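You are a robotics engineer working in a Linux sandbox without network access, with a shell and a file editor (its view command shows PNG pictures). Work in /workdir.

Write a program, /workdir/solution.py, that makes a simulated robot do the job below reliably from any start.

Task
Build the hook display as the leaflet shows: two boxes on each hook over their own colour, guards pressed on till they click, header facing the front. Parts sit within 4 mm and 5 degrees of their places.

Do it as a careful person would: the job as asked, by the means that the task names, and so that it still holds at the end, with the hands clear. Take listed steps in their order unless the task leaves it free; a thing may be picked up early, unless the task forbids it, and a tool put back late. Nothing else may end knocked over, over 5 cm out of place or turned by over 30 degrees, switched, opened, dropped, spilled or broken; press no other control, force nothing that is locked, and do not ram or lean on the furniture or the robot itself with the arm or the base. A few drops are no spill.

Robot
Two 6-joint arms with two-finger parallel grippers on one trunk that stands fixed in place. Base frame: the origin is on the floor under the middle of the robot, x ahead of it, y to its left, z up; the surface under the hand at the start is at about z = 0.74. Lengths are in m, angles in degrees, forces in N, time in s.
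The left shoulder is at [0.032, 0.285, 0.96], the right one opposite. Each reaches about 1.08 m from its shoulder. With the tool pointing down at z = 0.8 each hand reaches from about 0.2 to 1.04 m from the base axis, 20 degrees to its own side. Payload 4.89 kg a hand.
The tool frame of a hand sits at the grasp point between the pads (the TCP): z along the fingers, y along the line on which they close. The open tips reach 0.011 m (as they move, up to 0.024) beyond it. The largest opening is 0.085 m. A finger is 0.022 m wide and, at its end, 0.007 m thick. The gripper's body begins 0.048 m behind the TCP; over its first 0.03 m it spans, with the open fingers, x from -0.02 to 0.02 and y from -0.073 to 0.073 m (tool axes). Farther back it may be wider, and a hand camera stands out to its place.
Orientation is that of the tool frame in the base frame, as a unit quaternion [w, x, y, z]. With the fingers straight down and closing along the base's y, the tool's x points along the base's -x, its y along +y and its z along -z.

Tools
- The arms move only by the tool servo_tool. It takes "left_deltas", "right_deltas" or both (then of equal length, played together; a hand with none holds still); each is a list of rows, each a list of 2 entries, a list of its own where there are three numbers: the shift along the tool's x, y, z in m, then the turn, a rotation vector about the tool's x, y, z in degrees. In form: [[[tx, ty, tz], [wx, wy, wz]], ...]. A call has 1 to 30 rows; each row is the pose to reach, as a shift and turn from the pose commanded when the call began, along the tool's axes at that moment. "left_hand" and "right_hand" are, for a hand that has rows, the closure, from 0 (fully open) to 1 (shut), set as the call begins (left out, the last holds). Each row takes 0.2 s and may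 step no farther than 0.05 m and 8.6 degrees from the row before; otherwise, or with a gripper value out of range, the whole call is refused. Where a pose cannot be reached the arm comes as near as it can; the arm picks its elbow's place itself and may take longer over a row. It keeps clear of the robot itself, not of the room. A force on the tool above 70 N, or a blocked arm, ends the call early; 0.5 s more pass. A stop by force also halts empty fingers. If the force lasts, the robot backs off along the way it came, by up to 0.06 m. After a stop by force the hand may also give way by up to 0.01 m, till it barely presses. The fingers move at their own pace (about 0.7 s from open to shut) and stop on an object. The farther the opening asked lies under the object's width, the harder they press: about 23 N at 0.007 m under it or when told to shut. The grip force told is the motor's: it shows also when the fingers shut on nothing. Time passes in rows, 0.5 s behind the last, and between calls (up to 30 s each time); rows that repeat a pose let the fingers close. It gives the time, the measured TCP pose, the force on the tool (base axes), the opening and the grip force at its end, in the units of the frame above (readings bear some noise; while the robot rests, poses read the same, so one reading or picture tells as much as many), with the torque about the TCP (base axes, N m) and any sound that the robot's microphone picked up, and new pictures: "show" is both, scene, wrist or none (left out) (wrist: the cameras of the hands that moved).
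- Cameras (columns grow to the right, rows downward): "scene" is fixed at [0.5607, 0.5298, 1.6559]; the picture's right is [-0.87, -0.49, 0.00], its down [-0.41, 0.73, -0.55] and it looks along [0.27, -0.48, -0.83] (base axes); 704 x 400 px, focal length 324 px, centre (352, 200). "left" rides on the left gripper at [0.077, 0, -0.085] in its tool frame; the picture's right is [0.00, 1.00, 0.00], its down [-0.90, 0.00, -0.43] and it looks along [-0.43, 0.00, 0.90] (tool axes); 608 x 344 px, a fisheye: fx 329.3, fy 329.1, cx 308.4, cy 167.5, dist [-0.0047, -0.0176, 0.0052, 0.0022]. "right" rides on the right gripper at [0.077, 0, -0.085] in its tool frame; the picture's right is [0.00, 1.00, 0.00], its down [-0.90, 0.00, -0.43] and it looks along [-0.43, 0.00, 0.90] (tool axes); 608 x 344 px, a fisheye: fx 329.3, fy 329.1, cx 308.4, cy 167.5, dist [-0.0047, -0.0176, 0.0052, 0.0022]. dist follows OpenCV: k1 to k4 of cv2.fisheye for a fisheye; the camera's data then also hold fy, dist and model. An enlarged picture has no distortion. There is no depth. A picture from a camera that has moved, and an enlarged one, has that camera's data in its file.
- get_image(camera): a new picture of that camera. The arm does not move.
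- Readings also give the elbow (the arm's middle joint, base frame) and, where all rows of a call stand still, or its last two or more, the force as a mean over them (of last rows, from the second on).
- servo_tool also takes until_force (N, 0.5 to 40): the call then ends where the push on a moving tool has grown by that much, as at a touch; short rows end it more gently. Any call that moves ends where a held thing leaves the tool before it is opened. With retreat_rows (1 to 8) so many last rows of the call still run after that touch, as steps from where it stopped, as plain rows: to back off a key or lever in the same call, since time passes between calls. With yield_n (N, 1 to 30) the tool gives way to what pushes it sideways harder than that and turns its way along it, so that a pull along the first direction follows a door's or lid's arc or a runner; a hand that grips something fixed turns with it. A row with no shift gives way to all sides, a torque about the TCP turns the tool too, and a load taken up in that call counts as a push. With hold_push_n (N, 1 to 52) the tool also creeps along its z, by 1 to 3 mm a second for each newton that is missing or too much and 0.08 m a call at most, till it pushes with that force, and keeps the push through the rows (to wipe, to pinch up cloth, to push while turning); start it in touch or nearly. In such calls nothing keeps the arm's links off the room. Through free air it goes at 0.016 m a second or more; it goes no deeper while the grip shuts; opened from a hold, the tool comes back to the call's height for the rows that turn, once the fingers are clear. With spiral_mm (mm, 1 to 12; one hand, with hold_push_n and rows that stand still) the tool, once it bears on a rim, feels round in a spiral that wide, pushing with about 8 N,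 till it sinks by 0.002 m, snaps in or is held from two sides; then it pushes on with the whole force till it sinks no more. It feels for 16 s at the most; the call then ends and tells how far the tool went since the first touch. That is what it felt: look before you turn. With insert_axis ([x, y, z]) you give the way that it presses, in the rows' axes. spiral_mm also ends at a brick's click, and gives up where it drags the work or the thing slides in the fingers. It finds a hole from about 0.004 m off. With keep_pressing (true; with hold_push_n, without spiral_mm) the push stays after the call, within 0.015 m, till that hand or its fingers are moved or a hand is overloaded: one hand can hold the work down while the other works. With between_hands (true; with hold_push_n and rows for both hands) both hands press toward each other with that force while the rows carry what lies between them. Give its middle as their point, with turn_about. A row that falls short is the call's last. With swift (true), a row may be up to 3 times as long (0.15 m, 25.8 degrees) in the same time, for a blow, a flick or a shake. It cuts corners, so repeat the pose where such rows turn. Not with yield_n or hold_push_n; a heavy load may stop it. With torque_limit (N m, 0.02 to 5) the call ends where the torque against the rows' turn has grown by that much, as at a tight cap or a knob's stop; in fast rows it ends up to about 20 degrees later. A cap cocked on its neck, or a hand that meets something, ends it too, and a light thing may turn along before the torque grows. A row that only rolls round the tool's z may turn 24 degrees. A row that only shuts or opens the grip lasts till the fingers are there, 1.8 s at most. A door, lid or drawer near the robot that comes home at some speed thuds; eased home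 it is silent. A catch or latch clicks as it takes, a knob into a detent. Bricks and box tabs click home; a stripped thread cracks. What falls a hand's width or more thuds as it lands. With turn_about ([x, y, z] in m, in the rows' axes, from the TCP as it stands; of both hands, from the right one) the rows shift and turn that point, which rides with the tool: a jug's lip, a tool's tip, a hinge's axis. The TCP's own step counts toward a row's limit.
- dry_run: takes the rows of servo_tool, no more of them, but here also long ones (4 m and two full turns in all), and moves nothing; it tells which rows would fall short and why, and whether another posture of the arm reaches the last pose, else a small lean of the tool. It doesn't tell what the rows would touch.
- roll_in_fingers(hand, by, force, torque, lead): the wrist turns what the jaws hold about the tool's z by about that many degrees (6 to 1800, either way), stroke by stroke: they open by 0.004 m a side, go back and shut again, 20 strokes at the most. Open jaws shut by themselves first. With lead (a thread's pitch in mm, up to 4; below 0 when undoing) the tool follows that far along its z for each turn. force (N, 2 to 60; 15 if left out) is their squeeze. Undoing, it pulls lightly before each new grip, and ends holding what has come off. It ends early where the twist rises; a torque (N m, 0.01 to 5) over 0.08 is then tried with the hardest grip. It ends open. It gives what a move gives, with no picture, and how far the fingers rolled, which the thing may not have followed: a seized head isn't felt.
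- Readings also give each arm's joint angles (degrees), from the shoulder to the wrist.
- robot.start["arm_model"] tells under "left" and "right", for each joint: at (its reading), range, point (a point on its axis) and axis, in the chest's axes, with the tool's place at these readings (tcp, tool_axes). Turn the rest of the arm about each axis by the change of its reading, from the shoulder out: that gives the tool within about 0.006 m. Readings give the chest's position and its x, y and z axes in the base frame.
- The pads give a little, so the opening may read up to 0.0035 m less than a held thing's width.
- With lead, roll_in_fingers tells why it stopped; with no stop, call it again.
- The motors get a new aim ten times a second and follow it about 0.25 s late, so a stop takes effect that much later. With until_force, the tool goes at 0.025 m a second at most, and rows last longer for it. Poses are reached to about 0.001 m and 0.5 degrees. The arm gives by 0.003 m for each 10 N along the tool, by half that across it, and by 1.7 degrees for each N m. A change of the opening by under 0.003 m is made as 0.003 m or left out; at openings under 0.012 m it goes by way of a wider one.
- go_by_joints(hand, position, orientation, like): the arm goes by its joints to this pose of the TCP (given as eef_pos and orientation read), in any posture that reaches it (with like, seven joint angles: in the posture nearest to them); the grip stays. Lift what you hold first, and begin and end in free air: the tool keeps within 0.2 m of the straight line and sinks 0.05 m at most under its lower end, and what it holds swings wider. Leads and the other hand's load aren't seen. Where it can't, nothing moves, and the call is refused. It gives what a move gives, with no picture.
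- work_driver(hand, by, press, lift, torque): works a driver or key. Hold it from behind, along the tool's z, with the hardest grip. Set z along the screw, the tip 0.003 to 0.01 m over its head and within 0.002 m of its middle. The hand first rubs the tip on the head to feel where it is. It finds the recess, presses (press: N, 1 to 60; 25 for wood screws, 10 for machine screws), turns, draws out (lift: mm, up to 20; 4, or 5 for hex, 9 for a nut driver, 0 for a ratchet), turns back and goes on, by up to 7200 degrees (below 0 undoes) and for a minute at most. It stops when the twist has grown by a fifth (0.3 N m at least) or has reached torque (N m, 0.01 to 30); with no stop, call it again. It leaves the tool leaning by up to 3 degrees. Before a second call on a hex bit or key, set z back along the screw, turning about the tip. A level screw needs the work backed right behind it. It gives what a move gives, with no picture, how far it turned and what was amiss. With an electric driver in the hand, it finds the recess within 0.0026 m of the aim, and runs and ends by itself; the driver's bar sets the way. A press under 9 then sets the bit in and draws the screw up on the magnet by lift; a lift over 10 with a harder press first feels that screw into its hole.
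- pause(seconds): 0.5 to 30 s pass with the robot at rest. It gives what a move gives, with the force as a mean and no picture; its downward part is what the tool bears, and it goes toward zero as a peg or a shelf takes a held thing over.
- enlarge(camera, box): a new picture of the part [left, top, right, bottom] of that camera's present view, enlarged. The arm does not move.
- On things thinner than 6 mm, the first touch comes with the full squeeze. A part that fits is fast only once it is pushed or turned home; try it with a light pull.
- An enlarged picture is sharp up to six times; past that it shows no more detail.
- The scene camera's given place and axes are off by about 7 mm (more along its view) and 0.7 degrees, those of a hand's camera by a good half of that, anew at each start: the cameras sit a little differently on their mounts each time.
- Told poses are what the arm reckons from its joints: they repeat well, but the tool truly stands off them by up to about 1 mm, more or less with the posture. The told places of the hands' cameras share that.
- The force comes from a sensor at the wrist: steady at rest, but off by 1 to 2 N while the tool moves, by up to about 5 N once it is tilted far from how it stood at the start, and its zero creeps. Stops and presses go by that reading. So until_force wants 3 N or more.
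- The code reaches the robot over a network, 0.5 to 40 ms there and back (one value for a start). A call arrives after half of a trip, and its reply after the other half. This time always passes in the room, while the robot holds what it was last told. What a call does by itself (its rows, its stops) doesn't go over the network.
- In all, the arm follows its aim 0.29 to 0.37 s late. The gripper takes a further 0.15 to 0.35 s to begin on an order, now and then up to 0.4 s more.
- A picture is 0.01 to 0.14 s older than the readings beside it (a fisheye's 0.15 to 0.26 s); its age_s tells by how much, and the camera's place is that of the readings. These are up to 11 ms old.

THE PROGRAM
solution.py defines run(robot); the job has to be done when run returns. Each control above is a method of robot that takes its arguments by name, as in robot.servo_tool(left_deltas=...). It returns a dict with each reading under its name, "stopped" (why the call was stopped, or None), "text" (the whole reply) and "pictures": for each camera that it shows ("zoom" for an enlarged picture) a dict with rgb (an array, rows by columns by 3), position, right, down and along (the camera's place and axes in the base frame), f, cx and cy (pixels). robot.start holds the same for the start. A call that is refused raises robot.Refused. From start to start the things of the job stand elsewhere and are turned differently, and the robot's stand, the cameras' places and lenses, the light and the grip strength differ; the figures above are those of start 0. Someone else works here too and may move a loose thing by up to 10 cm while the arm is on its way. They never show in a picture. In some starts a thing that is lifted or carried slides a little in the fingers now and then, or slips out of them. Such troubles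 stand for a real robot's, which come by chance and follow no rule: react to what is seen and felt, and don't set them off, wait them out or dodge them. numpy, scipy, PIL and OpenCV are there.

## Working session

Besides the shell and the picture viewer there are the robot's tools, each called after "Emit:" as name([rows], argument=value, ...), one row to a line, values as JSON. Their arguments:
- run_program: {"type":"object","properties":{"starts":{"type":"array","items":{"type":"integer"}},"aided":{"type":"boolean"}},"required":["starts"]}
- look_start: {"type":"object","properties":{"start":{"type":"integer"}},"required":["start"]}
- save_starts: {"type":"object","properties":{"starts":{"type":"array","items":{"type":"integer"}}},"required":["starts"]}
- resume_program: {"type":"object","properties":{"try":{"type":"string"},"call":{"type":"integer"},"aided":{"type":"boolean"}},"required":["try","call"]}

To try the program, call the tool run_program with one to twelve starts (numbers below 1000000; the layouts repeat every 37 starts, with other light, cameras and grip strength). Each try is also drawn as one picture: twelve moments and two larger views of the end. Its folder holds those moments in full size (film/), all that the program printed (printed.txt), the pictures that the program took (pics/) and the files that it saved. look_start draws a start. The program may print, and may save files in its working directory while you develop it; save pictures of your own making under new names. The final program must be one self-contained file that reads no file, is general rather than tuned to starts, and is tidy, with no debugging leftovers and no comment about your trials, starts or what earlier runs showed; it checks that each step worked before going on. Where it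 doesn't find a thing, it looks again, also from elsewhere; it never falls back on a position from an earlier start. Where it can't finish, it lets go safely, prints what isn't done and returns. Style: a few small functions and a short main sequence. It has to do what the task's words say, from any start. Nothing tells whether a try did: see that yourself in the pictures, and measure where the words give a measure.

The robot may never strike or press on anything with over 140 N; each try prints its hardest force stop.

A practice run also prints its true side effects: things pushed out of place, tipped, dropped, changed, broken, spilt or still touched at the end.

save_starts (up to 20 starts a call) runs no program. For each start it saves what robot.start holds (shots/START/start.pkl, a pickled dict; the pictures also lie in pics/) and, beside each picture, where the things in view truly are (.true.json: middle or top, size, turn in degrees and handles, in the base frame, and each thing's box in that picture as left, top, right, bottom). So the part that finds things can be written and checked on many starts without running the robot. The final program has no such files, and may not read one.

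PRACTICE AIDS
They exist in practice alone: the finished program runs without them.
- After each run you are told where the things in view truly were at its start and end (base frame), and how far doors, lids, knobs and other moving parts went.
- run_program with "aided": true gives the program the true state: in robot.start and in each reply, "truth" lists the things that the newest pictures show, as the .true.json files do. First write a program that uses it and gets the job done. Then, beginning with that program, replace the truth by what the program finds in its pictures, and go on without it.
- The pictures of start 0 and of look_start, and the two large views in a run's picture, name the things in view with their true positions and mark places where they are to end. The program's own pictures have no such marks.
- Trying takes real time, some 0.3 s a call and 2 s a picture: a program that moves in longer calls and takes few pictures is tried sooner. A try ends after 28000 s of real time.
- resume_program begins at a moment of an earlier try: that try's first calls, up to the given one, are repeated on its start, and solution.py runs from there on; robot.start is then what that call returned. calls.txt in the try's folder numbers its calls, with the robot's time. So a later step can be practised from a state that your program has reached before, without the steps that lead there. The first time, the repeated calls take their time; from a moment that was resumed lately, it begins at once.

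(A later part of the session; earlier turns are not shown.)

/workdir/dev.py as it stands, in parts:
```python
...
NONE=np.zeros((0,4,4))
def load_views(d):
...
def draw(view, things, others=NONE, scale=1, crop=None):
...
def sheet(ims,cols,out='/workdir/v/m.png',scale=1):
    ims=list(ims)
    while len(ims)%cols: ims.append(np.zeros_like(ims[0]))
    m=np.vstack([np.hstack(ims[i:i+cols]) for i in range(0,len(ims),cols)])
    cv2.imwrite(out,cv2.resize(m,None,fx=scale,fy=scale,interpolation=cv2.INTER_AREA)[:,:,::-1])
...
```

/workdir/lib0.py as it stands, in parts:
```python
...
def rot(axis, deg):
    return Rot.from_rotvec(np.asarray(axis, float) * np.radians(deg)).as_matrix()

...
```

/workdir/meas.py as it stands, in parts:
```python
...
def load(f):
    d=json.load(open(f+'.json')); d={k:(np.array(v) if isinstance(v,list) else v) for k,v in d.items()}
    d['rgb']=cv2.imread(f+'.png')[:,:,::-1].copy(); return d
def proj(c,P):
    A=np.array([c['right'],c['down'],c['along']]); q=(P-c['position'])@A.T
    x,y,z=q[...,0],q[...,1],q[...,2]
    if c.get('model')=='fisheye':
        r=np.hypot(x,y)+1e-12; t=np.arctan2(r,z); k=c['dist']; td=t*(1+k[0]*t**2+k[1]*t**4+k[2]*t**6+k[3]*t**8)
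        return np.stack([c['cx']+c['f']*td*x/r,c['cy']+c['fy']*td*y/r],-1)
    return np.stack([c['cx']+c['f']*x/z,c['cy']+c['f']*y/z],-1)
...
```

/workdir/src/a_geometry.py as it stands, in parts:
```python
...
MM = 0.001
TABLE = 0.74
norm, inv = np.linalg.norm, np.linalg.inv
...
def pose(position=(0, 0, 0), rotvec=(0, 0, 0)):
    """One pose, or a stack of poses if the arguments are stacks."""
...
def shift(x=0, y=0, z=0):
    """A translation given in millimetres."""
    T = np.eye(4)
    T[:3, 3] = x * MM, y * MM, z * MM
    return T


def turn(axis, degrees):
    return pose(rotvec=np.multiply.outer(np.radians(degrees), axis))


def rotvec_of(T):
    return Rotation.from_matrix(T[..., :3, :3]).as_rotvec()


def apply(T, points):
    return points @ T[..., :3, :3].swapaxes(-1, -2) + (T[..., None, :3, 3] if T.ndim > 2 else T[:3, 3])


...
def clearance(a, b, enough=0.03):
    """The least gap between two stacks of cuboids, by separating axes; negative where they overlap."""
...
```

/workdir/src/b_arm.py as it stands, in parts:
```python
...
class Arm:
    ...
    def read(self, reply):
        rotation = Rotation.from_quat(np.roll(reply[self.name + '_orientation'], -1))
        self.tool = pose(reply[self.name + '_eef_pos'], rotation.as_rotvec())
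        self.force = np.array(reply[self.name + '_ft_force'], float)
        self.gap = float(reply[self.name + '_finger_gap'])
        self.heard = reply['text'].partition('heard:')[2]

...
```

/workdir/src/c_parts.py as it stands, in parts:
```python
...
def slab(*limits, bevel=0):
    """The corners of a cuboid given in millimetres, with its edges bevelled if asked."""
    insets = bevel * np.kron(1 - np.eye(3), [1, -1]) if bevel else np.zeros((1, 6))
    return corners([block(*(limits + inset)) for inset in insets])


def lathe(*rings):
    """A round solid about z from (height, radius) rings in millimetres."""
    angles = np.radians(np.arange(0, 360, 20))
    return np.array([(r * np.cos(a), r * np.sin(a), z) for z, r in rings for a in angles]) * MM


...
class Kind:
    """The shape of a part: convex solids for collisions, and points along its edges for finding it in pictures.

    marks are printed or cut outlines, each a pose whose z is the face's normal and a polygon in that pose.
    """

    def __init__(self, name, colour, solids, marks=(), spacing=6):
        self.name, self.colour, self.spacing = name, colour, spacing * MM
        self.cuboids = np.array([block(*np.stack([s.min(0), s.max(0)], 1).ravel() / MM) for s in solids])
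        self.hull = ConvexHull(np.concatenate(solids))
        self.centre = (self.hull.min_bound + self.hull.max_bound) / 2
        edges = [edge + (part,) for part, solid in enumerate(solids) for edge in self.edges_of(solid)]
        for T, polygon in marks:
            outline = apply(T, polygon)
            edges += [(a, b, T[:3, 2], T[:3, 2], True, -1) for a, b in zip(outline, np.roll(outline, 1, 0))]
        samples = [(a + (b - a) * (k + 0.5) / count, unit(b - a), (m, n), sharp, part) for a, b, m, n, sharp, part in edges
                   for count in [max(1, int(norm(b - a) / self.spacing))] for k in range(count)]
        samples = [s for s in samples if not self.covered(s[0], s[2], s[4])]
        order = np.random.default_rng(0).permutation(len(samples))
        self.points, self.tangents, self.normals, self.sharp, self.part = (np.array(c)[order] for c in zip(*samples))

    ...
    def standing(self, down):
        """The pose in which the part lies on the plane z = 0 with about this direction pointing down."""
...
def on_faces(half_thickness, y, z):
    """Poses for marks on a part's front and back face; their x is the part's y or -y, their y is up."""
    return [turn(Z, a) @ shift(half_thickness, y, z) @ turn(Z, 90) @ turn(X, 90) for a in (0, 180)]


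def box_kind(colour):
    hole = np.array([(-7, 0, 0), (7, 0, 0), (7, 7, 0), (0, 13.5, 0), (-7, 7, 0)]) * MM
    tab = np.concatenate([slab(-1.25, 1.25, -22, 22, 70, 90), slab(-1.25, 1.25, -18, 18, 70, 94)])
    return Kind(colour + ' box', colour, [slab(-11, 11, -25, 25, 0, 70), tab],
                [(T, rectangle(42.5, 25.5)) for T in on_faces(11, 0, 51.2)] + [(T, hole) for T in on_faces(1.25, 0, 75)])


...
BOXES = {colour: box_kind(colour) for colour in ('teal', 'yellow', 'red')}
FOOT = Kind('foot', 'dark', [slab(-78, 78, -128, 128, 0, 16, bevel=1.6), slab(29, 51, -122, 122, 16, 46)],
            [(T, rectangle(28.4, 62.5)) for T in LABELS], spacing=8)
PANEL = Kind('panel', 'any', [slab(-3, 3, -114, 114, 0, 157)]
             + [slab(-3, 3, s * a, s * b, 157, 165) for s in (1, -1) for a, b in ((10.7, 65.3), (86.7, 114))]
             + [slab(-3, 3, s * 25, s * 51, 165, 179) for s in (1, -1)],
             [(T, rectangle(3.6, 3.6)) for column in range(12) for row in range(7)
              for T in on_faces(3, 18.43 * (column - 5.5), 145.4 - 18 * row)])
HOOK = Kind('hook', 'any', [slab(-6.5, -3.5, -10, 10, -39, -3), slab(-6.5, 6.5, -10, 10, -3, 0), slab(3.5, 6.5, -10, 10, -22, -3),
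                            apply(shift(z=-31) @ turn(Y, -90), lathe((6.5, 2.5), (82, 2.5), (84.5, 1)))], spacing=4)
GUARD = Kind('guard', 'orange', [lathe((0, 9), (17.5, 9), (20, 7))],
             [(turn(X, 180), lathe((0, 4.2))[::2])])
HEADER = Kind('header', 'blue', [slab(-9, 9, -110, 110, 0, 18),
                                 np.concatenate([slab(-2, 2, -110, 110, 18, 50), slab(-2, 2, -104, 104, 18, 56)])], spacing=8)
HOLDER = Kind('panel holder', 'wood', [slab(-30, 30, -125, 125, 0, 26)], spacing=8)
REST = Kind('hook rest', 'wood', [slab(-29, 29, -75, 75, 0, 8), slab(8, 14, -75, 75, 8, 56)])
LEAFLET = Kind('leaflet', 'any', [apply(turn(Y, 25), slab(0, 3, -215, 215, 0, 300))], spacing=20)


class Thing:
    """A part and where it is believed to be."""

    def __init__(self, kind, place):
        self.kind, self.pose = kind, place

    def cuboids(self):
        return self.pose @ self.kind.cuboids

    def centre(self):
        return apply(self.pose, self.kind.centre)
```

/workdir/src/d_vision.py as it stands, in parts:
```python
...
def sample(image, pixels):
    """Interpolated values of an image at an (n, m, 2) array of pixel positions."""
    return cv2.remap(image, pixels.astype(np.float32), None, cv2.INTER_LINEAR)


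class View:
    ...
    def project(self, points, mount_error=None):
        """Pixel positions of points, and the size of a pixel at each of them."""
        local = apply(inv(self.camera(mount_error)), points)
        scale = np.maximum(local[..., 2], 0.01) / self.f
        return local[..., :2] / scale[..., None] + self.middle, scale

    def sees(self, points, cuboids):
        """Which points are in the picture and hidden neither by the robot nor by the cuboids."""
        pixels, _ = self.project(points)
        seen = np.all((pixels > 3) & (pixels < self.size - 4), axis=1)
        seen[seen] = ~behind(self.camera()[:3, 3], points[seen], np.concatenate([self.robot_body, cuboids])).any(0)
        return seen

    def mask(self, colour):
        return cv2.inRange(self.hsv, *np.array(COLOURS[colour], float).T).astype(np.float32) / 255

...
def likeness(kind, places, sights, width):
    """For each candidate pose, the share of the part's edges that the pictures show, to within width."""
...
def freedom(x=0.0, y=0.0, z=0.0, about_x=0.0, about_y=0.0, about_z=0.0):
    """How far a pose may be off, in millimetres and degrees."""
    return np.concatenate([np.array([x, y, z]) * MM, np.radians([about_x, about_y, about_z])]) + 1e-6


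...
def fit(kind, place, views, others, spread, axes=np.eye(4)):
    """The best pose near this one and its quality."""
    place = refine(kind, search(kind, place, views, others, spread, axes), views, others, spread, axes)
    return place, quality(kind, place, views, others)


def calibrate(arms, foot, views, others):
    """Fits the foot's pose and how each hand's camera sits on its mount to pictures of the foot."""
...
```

```bash
cd /workdir && sed -i 's/bevel=1.3/bevel=1.6/; s/shift(-58, y, 16.5)/shift(-58.2, y, 16.7)/; s/rectangle(28, 62)/rectangle(28.4, 62.5)/' src/c_parts.py && cat > /tmp/l.py <<'E'
import sys; sys.path.insert(0,'/workdir')
from meas import *
from scipy.optimize import least_squares
C={1:[(194,247),(307,156),(261,69),(131,151)],4:[(381,111),(450,199),(517,113),(433,26)],8:[(386,115),(449,198),(518,123),(432,34)],16:[(386,165),(480,232),(538,89),(441,41)],17:[(387,150),(457,229),(540,117),(470,39)]}
for s,c in C.items():
    cam=load(f'shots/{s}/pics/000_scene')
    def f(p):
        x,y,yaw,lean,w,h=p; A=rot(Z,yaw)@rot(Y,lean)
        P=np.array([x,y,.74])+np.array([(0,w,0),(0,-w,0),(0,-w,h),(0,w,h)])@A.T
        return (proj(cam,P)-np.array(c)).ravel()
    r=least_squares(f,[1.1,.1,0,25,.2,.3]); print(s,r.x,abs(r.fun).max())
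E
python3 /tmp/l.py
```

```text
1 [ 1.1545 -0.0038  1.3391 31.3982  0.212   0.2907] 1.2154672415115328
4 [ 1.1681  0.0961 -0.0647 30.9386  0.2158  0.3023] 1.364374158513499
8 [ 1.0452  0.0186  2.6867 28.4893  0.2085  0.2847] 2.627401566000799
16 [ 1.0856  0.0344 10.7401 20.9223  0.173   0.3007] 4.878057139823227
17 [ 1.0246  0.0374  8.6578 28.5874  0.1521  0.3371] 7.214892149236391
```

```bash
cd /workdir && python3 - <<'E'
s=open('src/c_parts.py').read()
s=s.replace("apply(turn(Y, 25), slab(0, 3, -215, 215, 0, 300))], spacing=20)","slab(0, 3, -210, 210, 0, 297)], spacing=12)")
s=s.replace('''    def __init__(self, name, colour, solids, marks=(), spacing=6):
        self.name, self.colour, self.spacing = name, colour, spacing * MM
''','''    def __init__(self, name, colour, solids, marks=(), spacing=6, downs=(-Z,), twins=1):
        self.name, self.colour, self.spacing = name, colour, spacing * MM
        self.twins = turn(Z, np.arange(twins) * 360 / twins)
''')
s=s.replace('''        edges = [edge + (part,)''','''        self.postures = [self.standing(down) for down in downs]
        edges = [edge + (part,)''')
s=s.replace('''    marks are printed or cut outlines, each a pose whose z is the face's normal and a polygon in that pose.
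''','''    marks are printed or cut outlines, each a pose whose z is the face's normal and a polygon in that pose.
    downs are the directions that can point down when it lies on the table; twins is its symmetry about z.
''')
s=s.replace("[(T, hole) for T in on_faces(1.25, 0, 75)])","[(T, hole) for T in on_faces(1.25, 0, 75)],\n                downs=(-Z, X, Y), twins=2)")
s=s.replace("145.4 - 18 * row)])","145.4 - 18 * row)], downs=(X,), twins=2)")
s=s.replace("(84.5, 1)))], spacing=4)","(84.5, 1)))],\n            spacing=4, downs=(-Z, Y, -Y, Z - 0.3 * X, X))")
s=s.replace("lathe((0, 4.2))[::2])])","lathe((0, 4.2))[::2])], spacing=4, downs=(-Z, X, Z), twins=24)")
s=s.replace("18, 56)])], spacing=8)","18, 56)])],\n              spacing=8, downs=(-Z, X + 0.2 * Z), twins=2)")
s=s.replace("slab(-30, 30, -125, 125, 0, 26)], spacing=8)","slab(-30, 30, -125, 125, 0, 26)], spacing=8, twins=2)")
s=s.replace("angles = np.radians(np.arange(0, 360, 20))","angles = np.radians(np.arange(10, 360, 20))")
s=s.replace("\n\nclass Thing:","LEAFLET.postures = [turn(Y, 30) @ shift(y=0)]\n\n\nclass Thing:")
open('src/c_parts.py','w').write(s)
s=open('src/d_vision.py').read()
s=s.rstrip('\n')+'''


ON_TABLE = freedom(5, 5, about_z=7)
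ASKEW = freedom(5, 5, 5, 9, 9, 9)


def coloured_spots(kind, spots, views, others):
    """Which spots show the part's colour in most of the views that see them."""
    votes, seen = np.zeros(len(spots)), np.zeros(len(spots))
    for view in views:
        pixels, _ = view.project(spots)
        hit = sample(cv2.dilate(cv2.medianBlur(view.mask(kind.colour), 3), np.ones((9, 9))), pixels[None])[0] > 0.5
        open_ = np.all((pixels > 3) & (pixels < view.size - 4), axis=1)
        if not seen.any() or True:
            votes += hit
        seen += open_
    chosen = np.flatnonzero(votes > 0)
    votes, seen = np.zeros(len(spots)), np.zeros(len(spots))
    for view in views:
        pixels, _ = view.project(spots[chosen])
        open_ = view.sees(spots[chosen], others)
        hit = sample(cv2.dilate(cv2.medianBlur(view.mask(kind.colour), 3), np.ones((9, 9))), pixels[None])[0] > 0.5
        votes[chosen] += hit & open_
        seen[chosen] += open_
    return votes > 0.6 * seen + 0.3

'''
s=s[:s.index("def coloured_spots")]+'''def coloured(kind, spots, views, others):
    """The spots that show the part's colour in most of the views that see them."""
    hits = np.array([sample(cv2.dilate(cv2.medianBlur(view.mask(kind.colour), 3), np.ones((9, 9))),
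                            view.project(spots)[0][None])[0] > 0.5 for view in views])
    chosen = np.flatnonzero(hits.any(0))
    seen = np.array([view.sees(spots[chosen], others) for view in views])
    return chosen[(hits[:, chosen] & seen).sum(0) > 0.6 * seen.sum(0) + 0.3]


def guesses(kind, spots, views, others, postures, yaws):
    """Poses on the spots that roughly fit the pictures, the best first and no two alike."""
    found = []
    for posture in postures:
        chosen = spots[coloured(kind, spots + apply(posture, kind.centre), views, others)]
        upright = abs(posture[2, 2]) > 0.99
        turns = turn(Z, [yaw for yaw in yaws if not upright or yaw < 360 / len(kind.twins)]) @ posture
        for cell in np.unique(chosen[:, :2] // 0.08, axis=0):
            near = chosen[np.all(chosen[:, :2] // 0.08 == cell, axis=1)]
            centres = near + apply(posture, kind.centre)
            sights = [(view, np.arange(min(150, len(kind.points)))) for view in views
                      if view.sees(centres, others).mean() > 0.4]
            places = (pose(near)[:, None] @ turns).reshape(-1, 4, 4)
            scores = likeness(kind, places, sights, 5 * MM) * len(sights) / (len(sights) + 0.2)
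            found += [(scores[i], places[i]) for i in np.argsort(-scores)[:40]]
    best = []
    for score, place in sorted(found, key=lambda item: -item[0]):
        if len(best) < 12 and not any(alike(kind, place, other, 0.02, 25) for other in best):
            best.append(place)
    return best


def alike(kind, A, B, distance, angle):
    """Whether two poses of a part are within a distance and an angle of each other, allowing for its symmetry."""
    if norm(apply(A, kind.centre) - apply(B, kind.centre)) > distance:
        return False
    return np.degrees(norm(rotvec_of(inv(A) @ B @ kind.twins), axis=1).min()) < angle + 180 / 24 * (len(kind.twins) > 2)


def find(kind, spots, views, others, count=1, postures=None, yaws=range(0, 360, 12), least=0.5):
    """Up to count parts of a kind that lie on the spots, as (pose, quality), the surest first."""
    rough = guesses(kind, spots, views, others, postures or kind.postures, yaws)
    fitted = [fit(kind, place, views, others, ON_TABLE) for place in rough[:3 + 3 * count]]
    found = []
    for place, score in sorted(fitted, key=lambda item: -item[1]):
        if len(found) < count and score > least and clearance(place @ kind.cuboids, others) > -5 * MM:
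            found.append((place, score))
            others = np.concatenate([others, place @ kind.cuboids])
    return found


def spots_in(frame, x0, x1, y0, y1, step=6):
    """A grid of points on the table, with limits in millimetres from a frame."""
    x, y = np.meshgrid(np.arange(x0, x1, step), np.arange(y0, y1, step))
    return apply(frame, np.stack([x.ravel(), y.ravel(), np.zeros(x.size)], 1) * MM)

'''
open('src/d_vision.py','w').write(s)
E
cat >> dev.py <<'E'
NAMES={'teal box':'lens wipes box','yellow box':'shoe wipes box','red box':'stain wipes box','panel':'peg panel','hook':'display hook','guard':'tip guard','header':'header sign','foot':'display foot'}
def err(kind,place,truth):
    c=apply(place,kind.centre); T=[t for t in truth if t['name']==NAMES.get(kind.name,kind.name)]
    if not T: return '?'
    t=min(T,key=lambda t:norm(c-t['centre'])); e=place[:3,:3].T@(c-t['centre'])*1e3 if kind.name!='guard' else (c-t['centre'])*1e3
    per=360/len(kind.twins); a=(np.degrees(np.arctan2(place[1,0],place[0,0]))-90-t['yaw']+per/2)%per-per/2
    return '(%.1f,%.1f,%.1f,%.0f°)'%(*e,a if per>20 else 0)
E
cat > /tmp/t.py <<'E'
exec(open('/workdir/dev.py').read())
for d in sorted(glob.glob('/workdir/runs/013_*'))[:int(sys.argv[1])]:
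    arms,V,truth=load_views(d); t0=time.time(); out=[]
    r=find(FOOT,spots_in(pose(TABLE*Z),700,1000,-300,150,8),V[:1],NONE,yaws=(-10,-5,0,5,10),least=.3)
    foot=Thing(FOOT,r[0][0]); out.append('foot %.2f %s'%(r[0][1],err(FOOT,foot.pose,truth)))
    calibrate(arms,foot,V,NONE); things=[foot]; S=V[:6]
    oth=lambda: np.concatenate([t.cuboids() for t in things])
    sp=spots_in(foot.pose,-200,330,-560,560)
    for kind,n,kw in [(LEAFLET,1,dict(yaws=(-6,0,6),least=.2)),(HOLDER,1,{}),(REST,1,{}),(HEADER,1,{})]+[(k,2,{}) for k in BOXES.values()]+[(GUARD,3,{})]:
        t1=time.time()
        r=find(kind,sp if kind is not LEAFLET else spots_in(foot.pose,180,400,-200,400,8),S,oth(),n,**{'least':.3,**kw})
        out.append('%s[%.1fs] '%(kind.name,time.time()-t1)+' '.join('%.2f%s'%(q,err(kind,p,truth)) for p,q in r))
        things+=[Thing(kind,p) for p,q in r]
        if kind is HOLDER:
            p,q=fit(PANEL,r[0][0]@shift(z=6),S,oth(),freedom(2,3,1,1,2,2),r[0][0]); things.append(Thing(PANEL,p)); out.append('panel %.2f%s'%(q,err(PANEL,p,truth)))
    print(d[-7:],'%.0fs'%(time.time()-t0),'; '.join(out))
    pickle.dump(([a.mount_error for a in arms],[(t.kind.name,t.pose) for t in things]),open(d+'/fit.pkl','wb'))
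sheet([draw(V[i],things,scale=1.3) for i in (1,2,4,5)],2)
E
python3 /tmp/t.py 3
```

```text
_start1 20s foot 0.95 (-3.8,4.5,0.0,0°); leaflet[1.7s] 0.87?; panel holder[2.1s] 0.72(-0.3,-0.3,0.0,0°); panel 0.90(-0.2,-0.2,0.8,0°); hook rest[1.8s] 0.72(0.5,0.2,0.0,0°); header[2.2s] 0.79(1.0,0.7,0.0,0°); teal box[2.9s] 0.65(-0.7,0.3,0.0,-0°) 0.64(0.4,-0.4,0.0,0°); yellow box[2.5s] 0.68(0.3,0.3,0.0,-0°) 0.63(0.6,0.2,0.0,-1°); red box[2.4s] 0.73(0.5,0.3,0.0,-1°) 0.67(0.0,-0.1,0.0,-0°); guard[1.9s] 0.97(0.0,-0.3,0.0,0°) 0.97(0.7,-0.8,0.0,0°) 0.95(0.5,-0.5,0.0,0°)
start11 20s foot 0.94 (-2.6,4.3,0.0,-0°); leaflet[1.5s] 0.74?; panel holder[2.0s] 0.73(-1.3,0.4,0.0,0°); panel 0.87(-1.1,0.3,1.1,0°); hook rest[1.9s] 0.78(-1.9,-0.0,0.0,0°); header[2.1s] 0.87(-1.2,-0.2,0.0,-0°); teal box[2.5s] 0.60(0.8,-1.2,0.0,-1°) 0.60(-0.1,0.6,0.0,0°); yellow box[2.5s] 0.76(-0.1,-0.2,0.0,-0°) 0.74(-0.6,0.7,0.0,-0°); red box[2.7s] 0.75(0.3,1.0,0.0,0°) 0.68(-0.1,-0.3,0.0,-1°); guard[2.1s] 0.97(-1.7,0.3,0.0,0°) 0.94(-1.6,0.6,0.0,0°) 0.93(-1.3,0.7,0.0,0°)
start14 21s foot 0.72 (-0.6,-5.9,0.0,0°); leaflet[1.5s] 0.85?; panel holder[1.7s] 0.81(-0.5,0.5,0.0,0°); panel 0.79(-0.2,1.0,1.7,0°); hook rest[1.6s] 0.67(-0.0,0.3,0.0,-0°); header[2.3s] 0.88(1.2,-0.5,0.0,0°); teal box[2.8s] 0.75(-1.1,-0.3,0.0,0°) 0.70(-1.3,-0.3,0.0,-0°); yellow box[2.8s] 0.72(-0.3,-0.9,0.0,-1°) 0.65(-0.6,-0.2,0.0,-0°); red box[2.7s] 0.71(-0.1,-0.8,0.0,-0°) 0.65(1.3,1.1,0.0,-1°); guard[1.9s] 0.97(-0.2,0.3,0.0,0°) 0.89(-1.0,1.2,0.0,0°) 0.83(-1.3,1.3,0.0,0°)
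```

```bash
cd /workdir && python3 /tmp/t.py 10 | tail -7 | sed 's/\[[0-9.]*s\]//g; s/,0.0,/,/g'
```

```text
start15 21s foot 0.88 (2.7,0.4,-0°); leaflet 0.85?; panel holder 0.73(-0.4,-0.2,-0°); panel 0.86(0.1,-0.3,0.6,-0°); hook rest 0.76(-0.8,0.4,0°); header 0.47(-0.1,0.4,0°); teal box 0.74(-0.3,-0.8,0°) 0.58(-0.3,-0.0,-0.0,-1°); yellow box 0.76(-0.3,-0.2,0°) 0.68(0.2,0.1,1°); red box 0.78(0.3,-0.2,-0°) 0.74(-0.5,-0.3,-0.0,-0°); guard 0.96(-0.1,0.3,0°) 0.96(-0.9,0.7,0°) 0.95(-0.0,-0.3,0°)
start16 23s foot 0.90 (3.3,-3.8,-0.0,-0°); leaflet 0.87?; panel holder 0.74(0.6,0.3,-0.0,-0°); panel 0.83(0.8,0.5,0.6,0°); hook rest 0.76(0.8,-0.4,-0.0,0°); header 0.84(-1.6,-0.3,-0.0,-0°); teal box 0.67(1.0,-0.6,-0.0,-0°) 0.64(1.6,0.4,-0.0,-0°); yellow box 0.78(1.5,-0.5,-0.0,0°) 0.73(-0.7,-0.2,-0.0,-0°); red box 0.75(1.3,0.3,-0.0,-0°) 0.67(0.4,-1.2,-0.0,0°); guard 0.97(0.7,-0.5,-0.0,0°) 0.96(0.9,-0.3,-0.0,0°) 0.94(0.5,0.4,-0.0,0°)
start17 22s foot 0.95 (-4.7,13.0,0°); leaflet 0.86?; panel holder 0.73(1.5,2.6,0°); panel 0.85(1.6,2.9,0.4,1°); hook rest 0.80(1.3,1.6,0°); header 0.76(0.3,1.8,-0°); teal box 0.64(-0.9,0.9,-0°) 0.64(1.6,-0.9,1°); yellow box 0.80(1.1,-0.2,-0°) 0.74(0.6,-0.9,0°); red box 0.80(0.0,1.5,-0.0,0°) 0.79(-0.6,1.5,1°); guard 0.96(0.9,0.8,0°) 0.96(2.1,1.9,0°) 0.95(2.4,2.1,0°)
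start19 22s foot 0.80 (3.0,7.6,0°); leaflet 0.84?; panel holder 0.45(-0.8,0.1,-0°); panel 0.83(0.3,-0.1,0.1,0°); hook rest 0.42(-0.8,0.3,-0°); header 0.90(-0.7,-0.6,-0°); teal box 0.74(0.2,-1.0,-0.0,-0°) 0.67(0.4,0.6,-0°); yellow box 0.70(0.7,-0.7,-0.0,1°) 0.51(1.1,0.3,-0°); red box 0.73(1.3,-0.1,-0.0,-0°) 0.63(-0.1,1.3,0°); guard 0.96(-0.2,-0.4,0°) 0.93(-0.5,0.2,-0.0,0°)
_start4 21s foot 0.97 (-1.3,0.4,0°); leaflet 0.90?; panel holder 0.67(0.8,1.1,-0.0,0°); panel 0.88(0.9,0.9,0.1,0°); hook rest 0.72(0.9,0.2,0°); header 0.92(0.5,-1.0,1°); teal box 0.72(-0.6,0.5,1°) 0.65(1.1,0.5,-0.0,0°); yellow box 0.72(-0.3,-0.6,-0°) 0.62(-0.7,0.5,-0°); red box 0.74(0.9,-1.0,0°) 0.73(-0.3,0.9,-0.0,-0°); guard 0.97(0.2,-0.0,0°) 0.94(0.5,0.2,0°) 0.83(1.3,0.3,0°)
_start8 19s foot 0.97 (0.5,4.5,0°); leaflet 0.91?; panel holder 0.73(0.5,0.5,0°); panel 0.88(0.4,0.6,0.8,0°); hook rest 0.80(0.2,0.2,0°); header 0.73(0.2,-0.1,0°); teal box 0.70(0.2,-0.1,0°) 0.65(0.4,0.5,-0.0,0°); yellow box 0.85(-0.1,-0.5,-1°) 0.76(0.5,-0.7,1°); red box 0.80(-0.3,-0.6,0°) 0.68(0.5,-0.8,0°); guard 0.97(0.1,0.6,0°) 0.97(0.7,-0.2,0°) 0.95(0.3,1.0,0°)
_start9 21s foot 0.97 (3.1,2.0,-0.0,0°); leaflet 0.85?; panel holder 0.70(-1.1,0.4,-0.0,-0°); panel 0.82(-0.4,0.4,1.5,-0°); hook rest 0.76(1.3,0.2,-0.0,0°); header 0.71(-2.0,-1.3,-0.0,-1°); teal box 0.72(-1.5,-1.1,-0.0,-0°) 0.70(1.6,-0.3,-0°); yellow box 0.68(-0.9,-1.6,-0°) 0.68(1.7,1.1,-0.0,0°); red box 0.77(-1.3,-1.6,-0.0,-0°) 0.70(-1.3,-0.6,-0.0,-0°); guard 0.97(0.5,-0.7,-0.0,0°) 0.95(0.4,-0.1,0°) 0.95(0.4,-0.8,-0.0,0°)
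```

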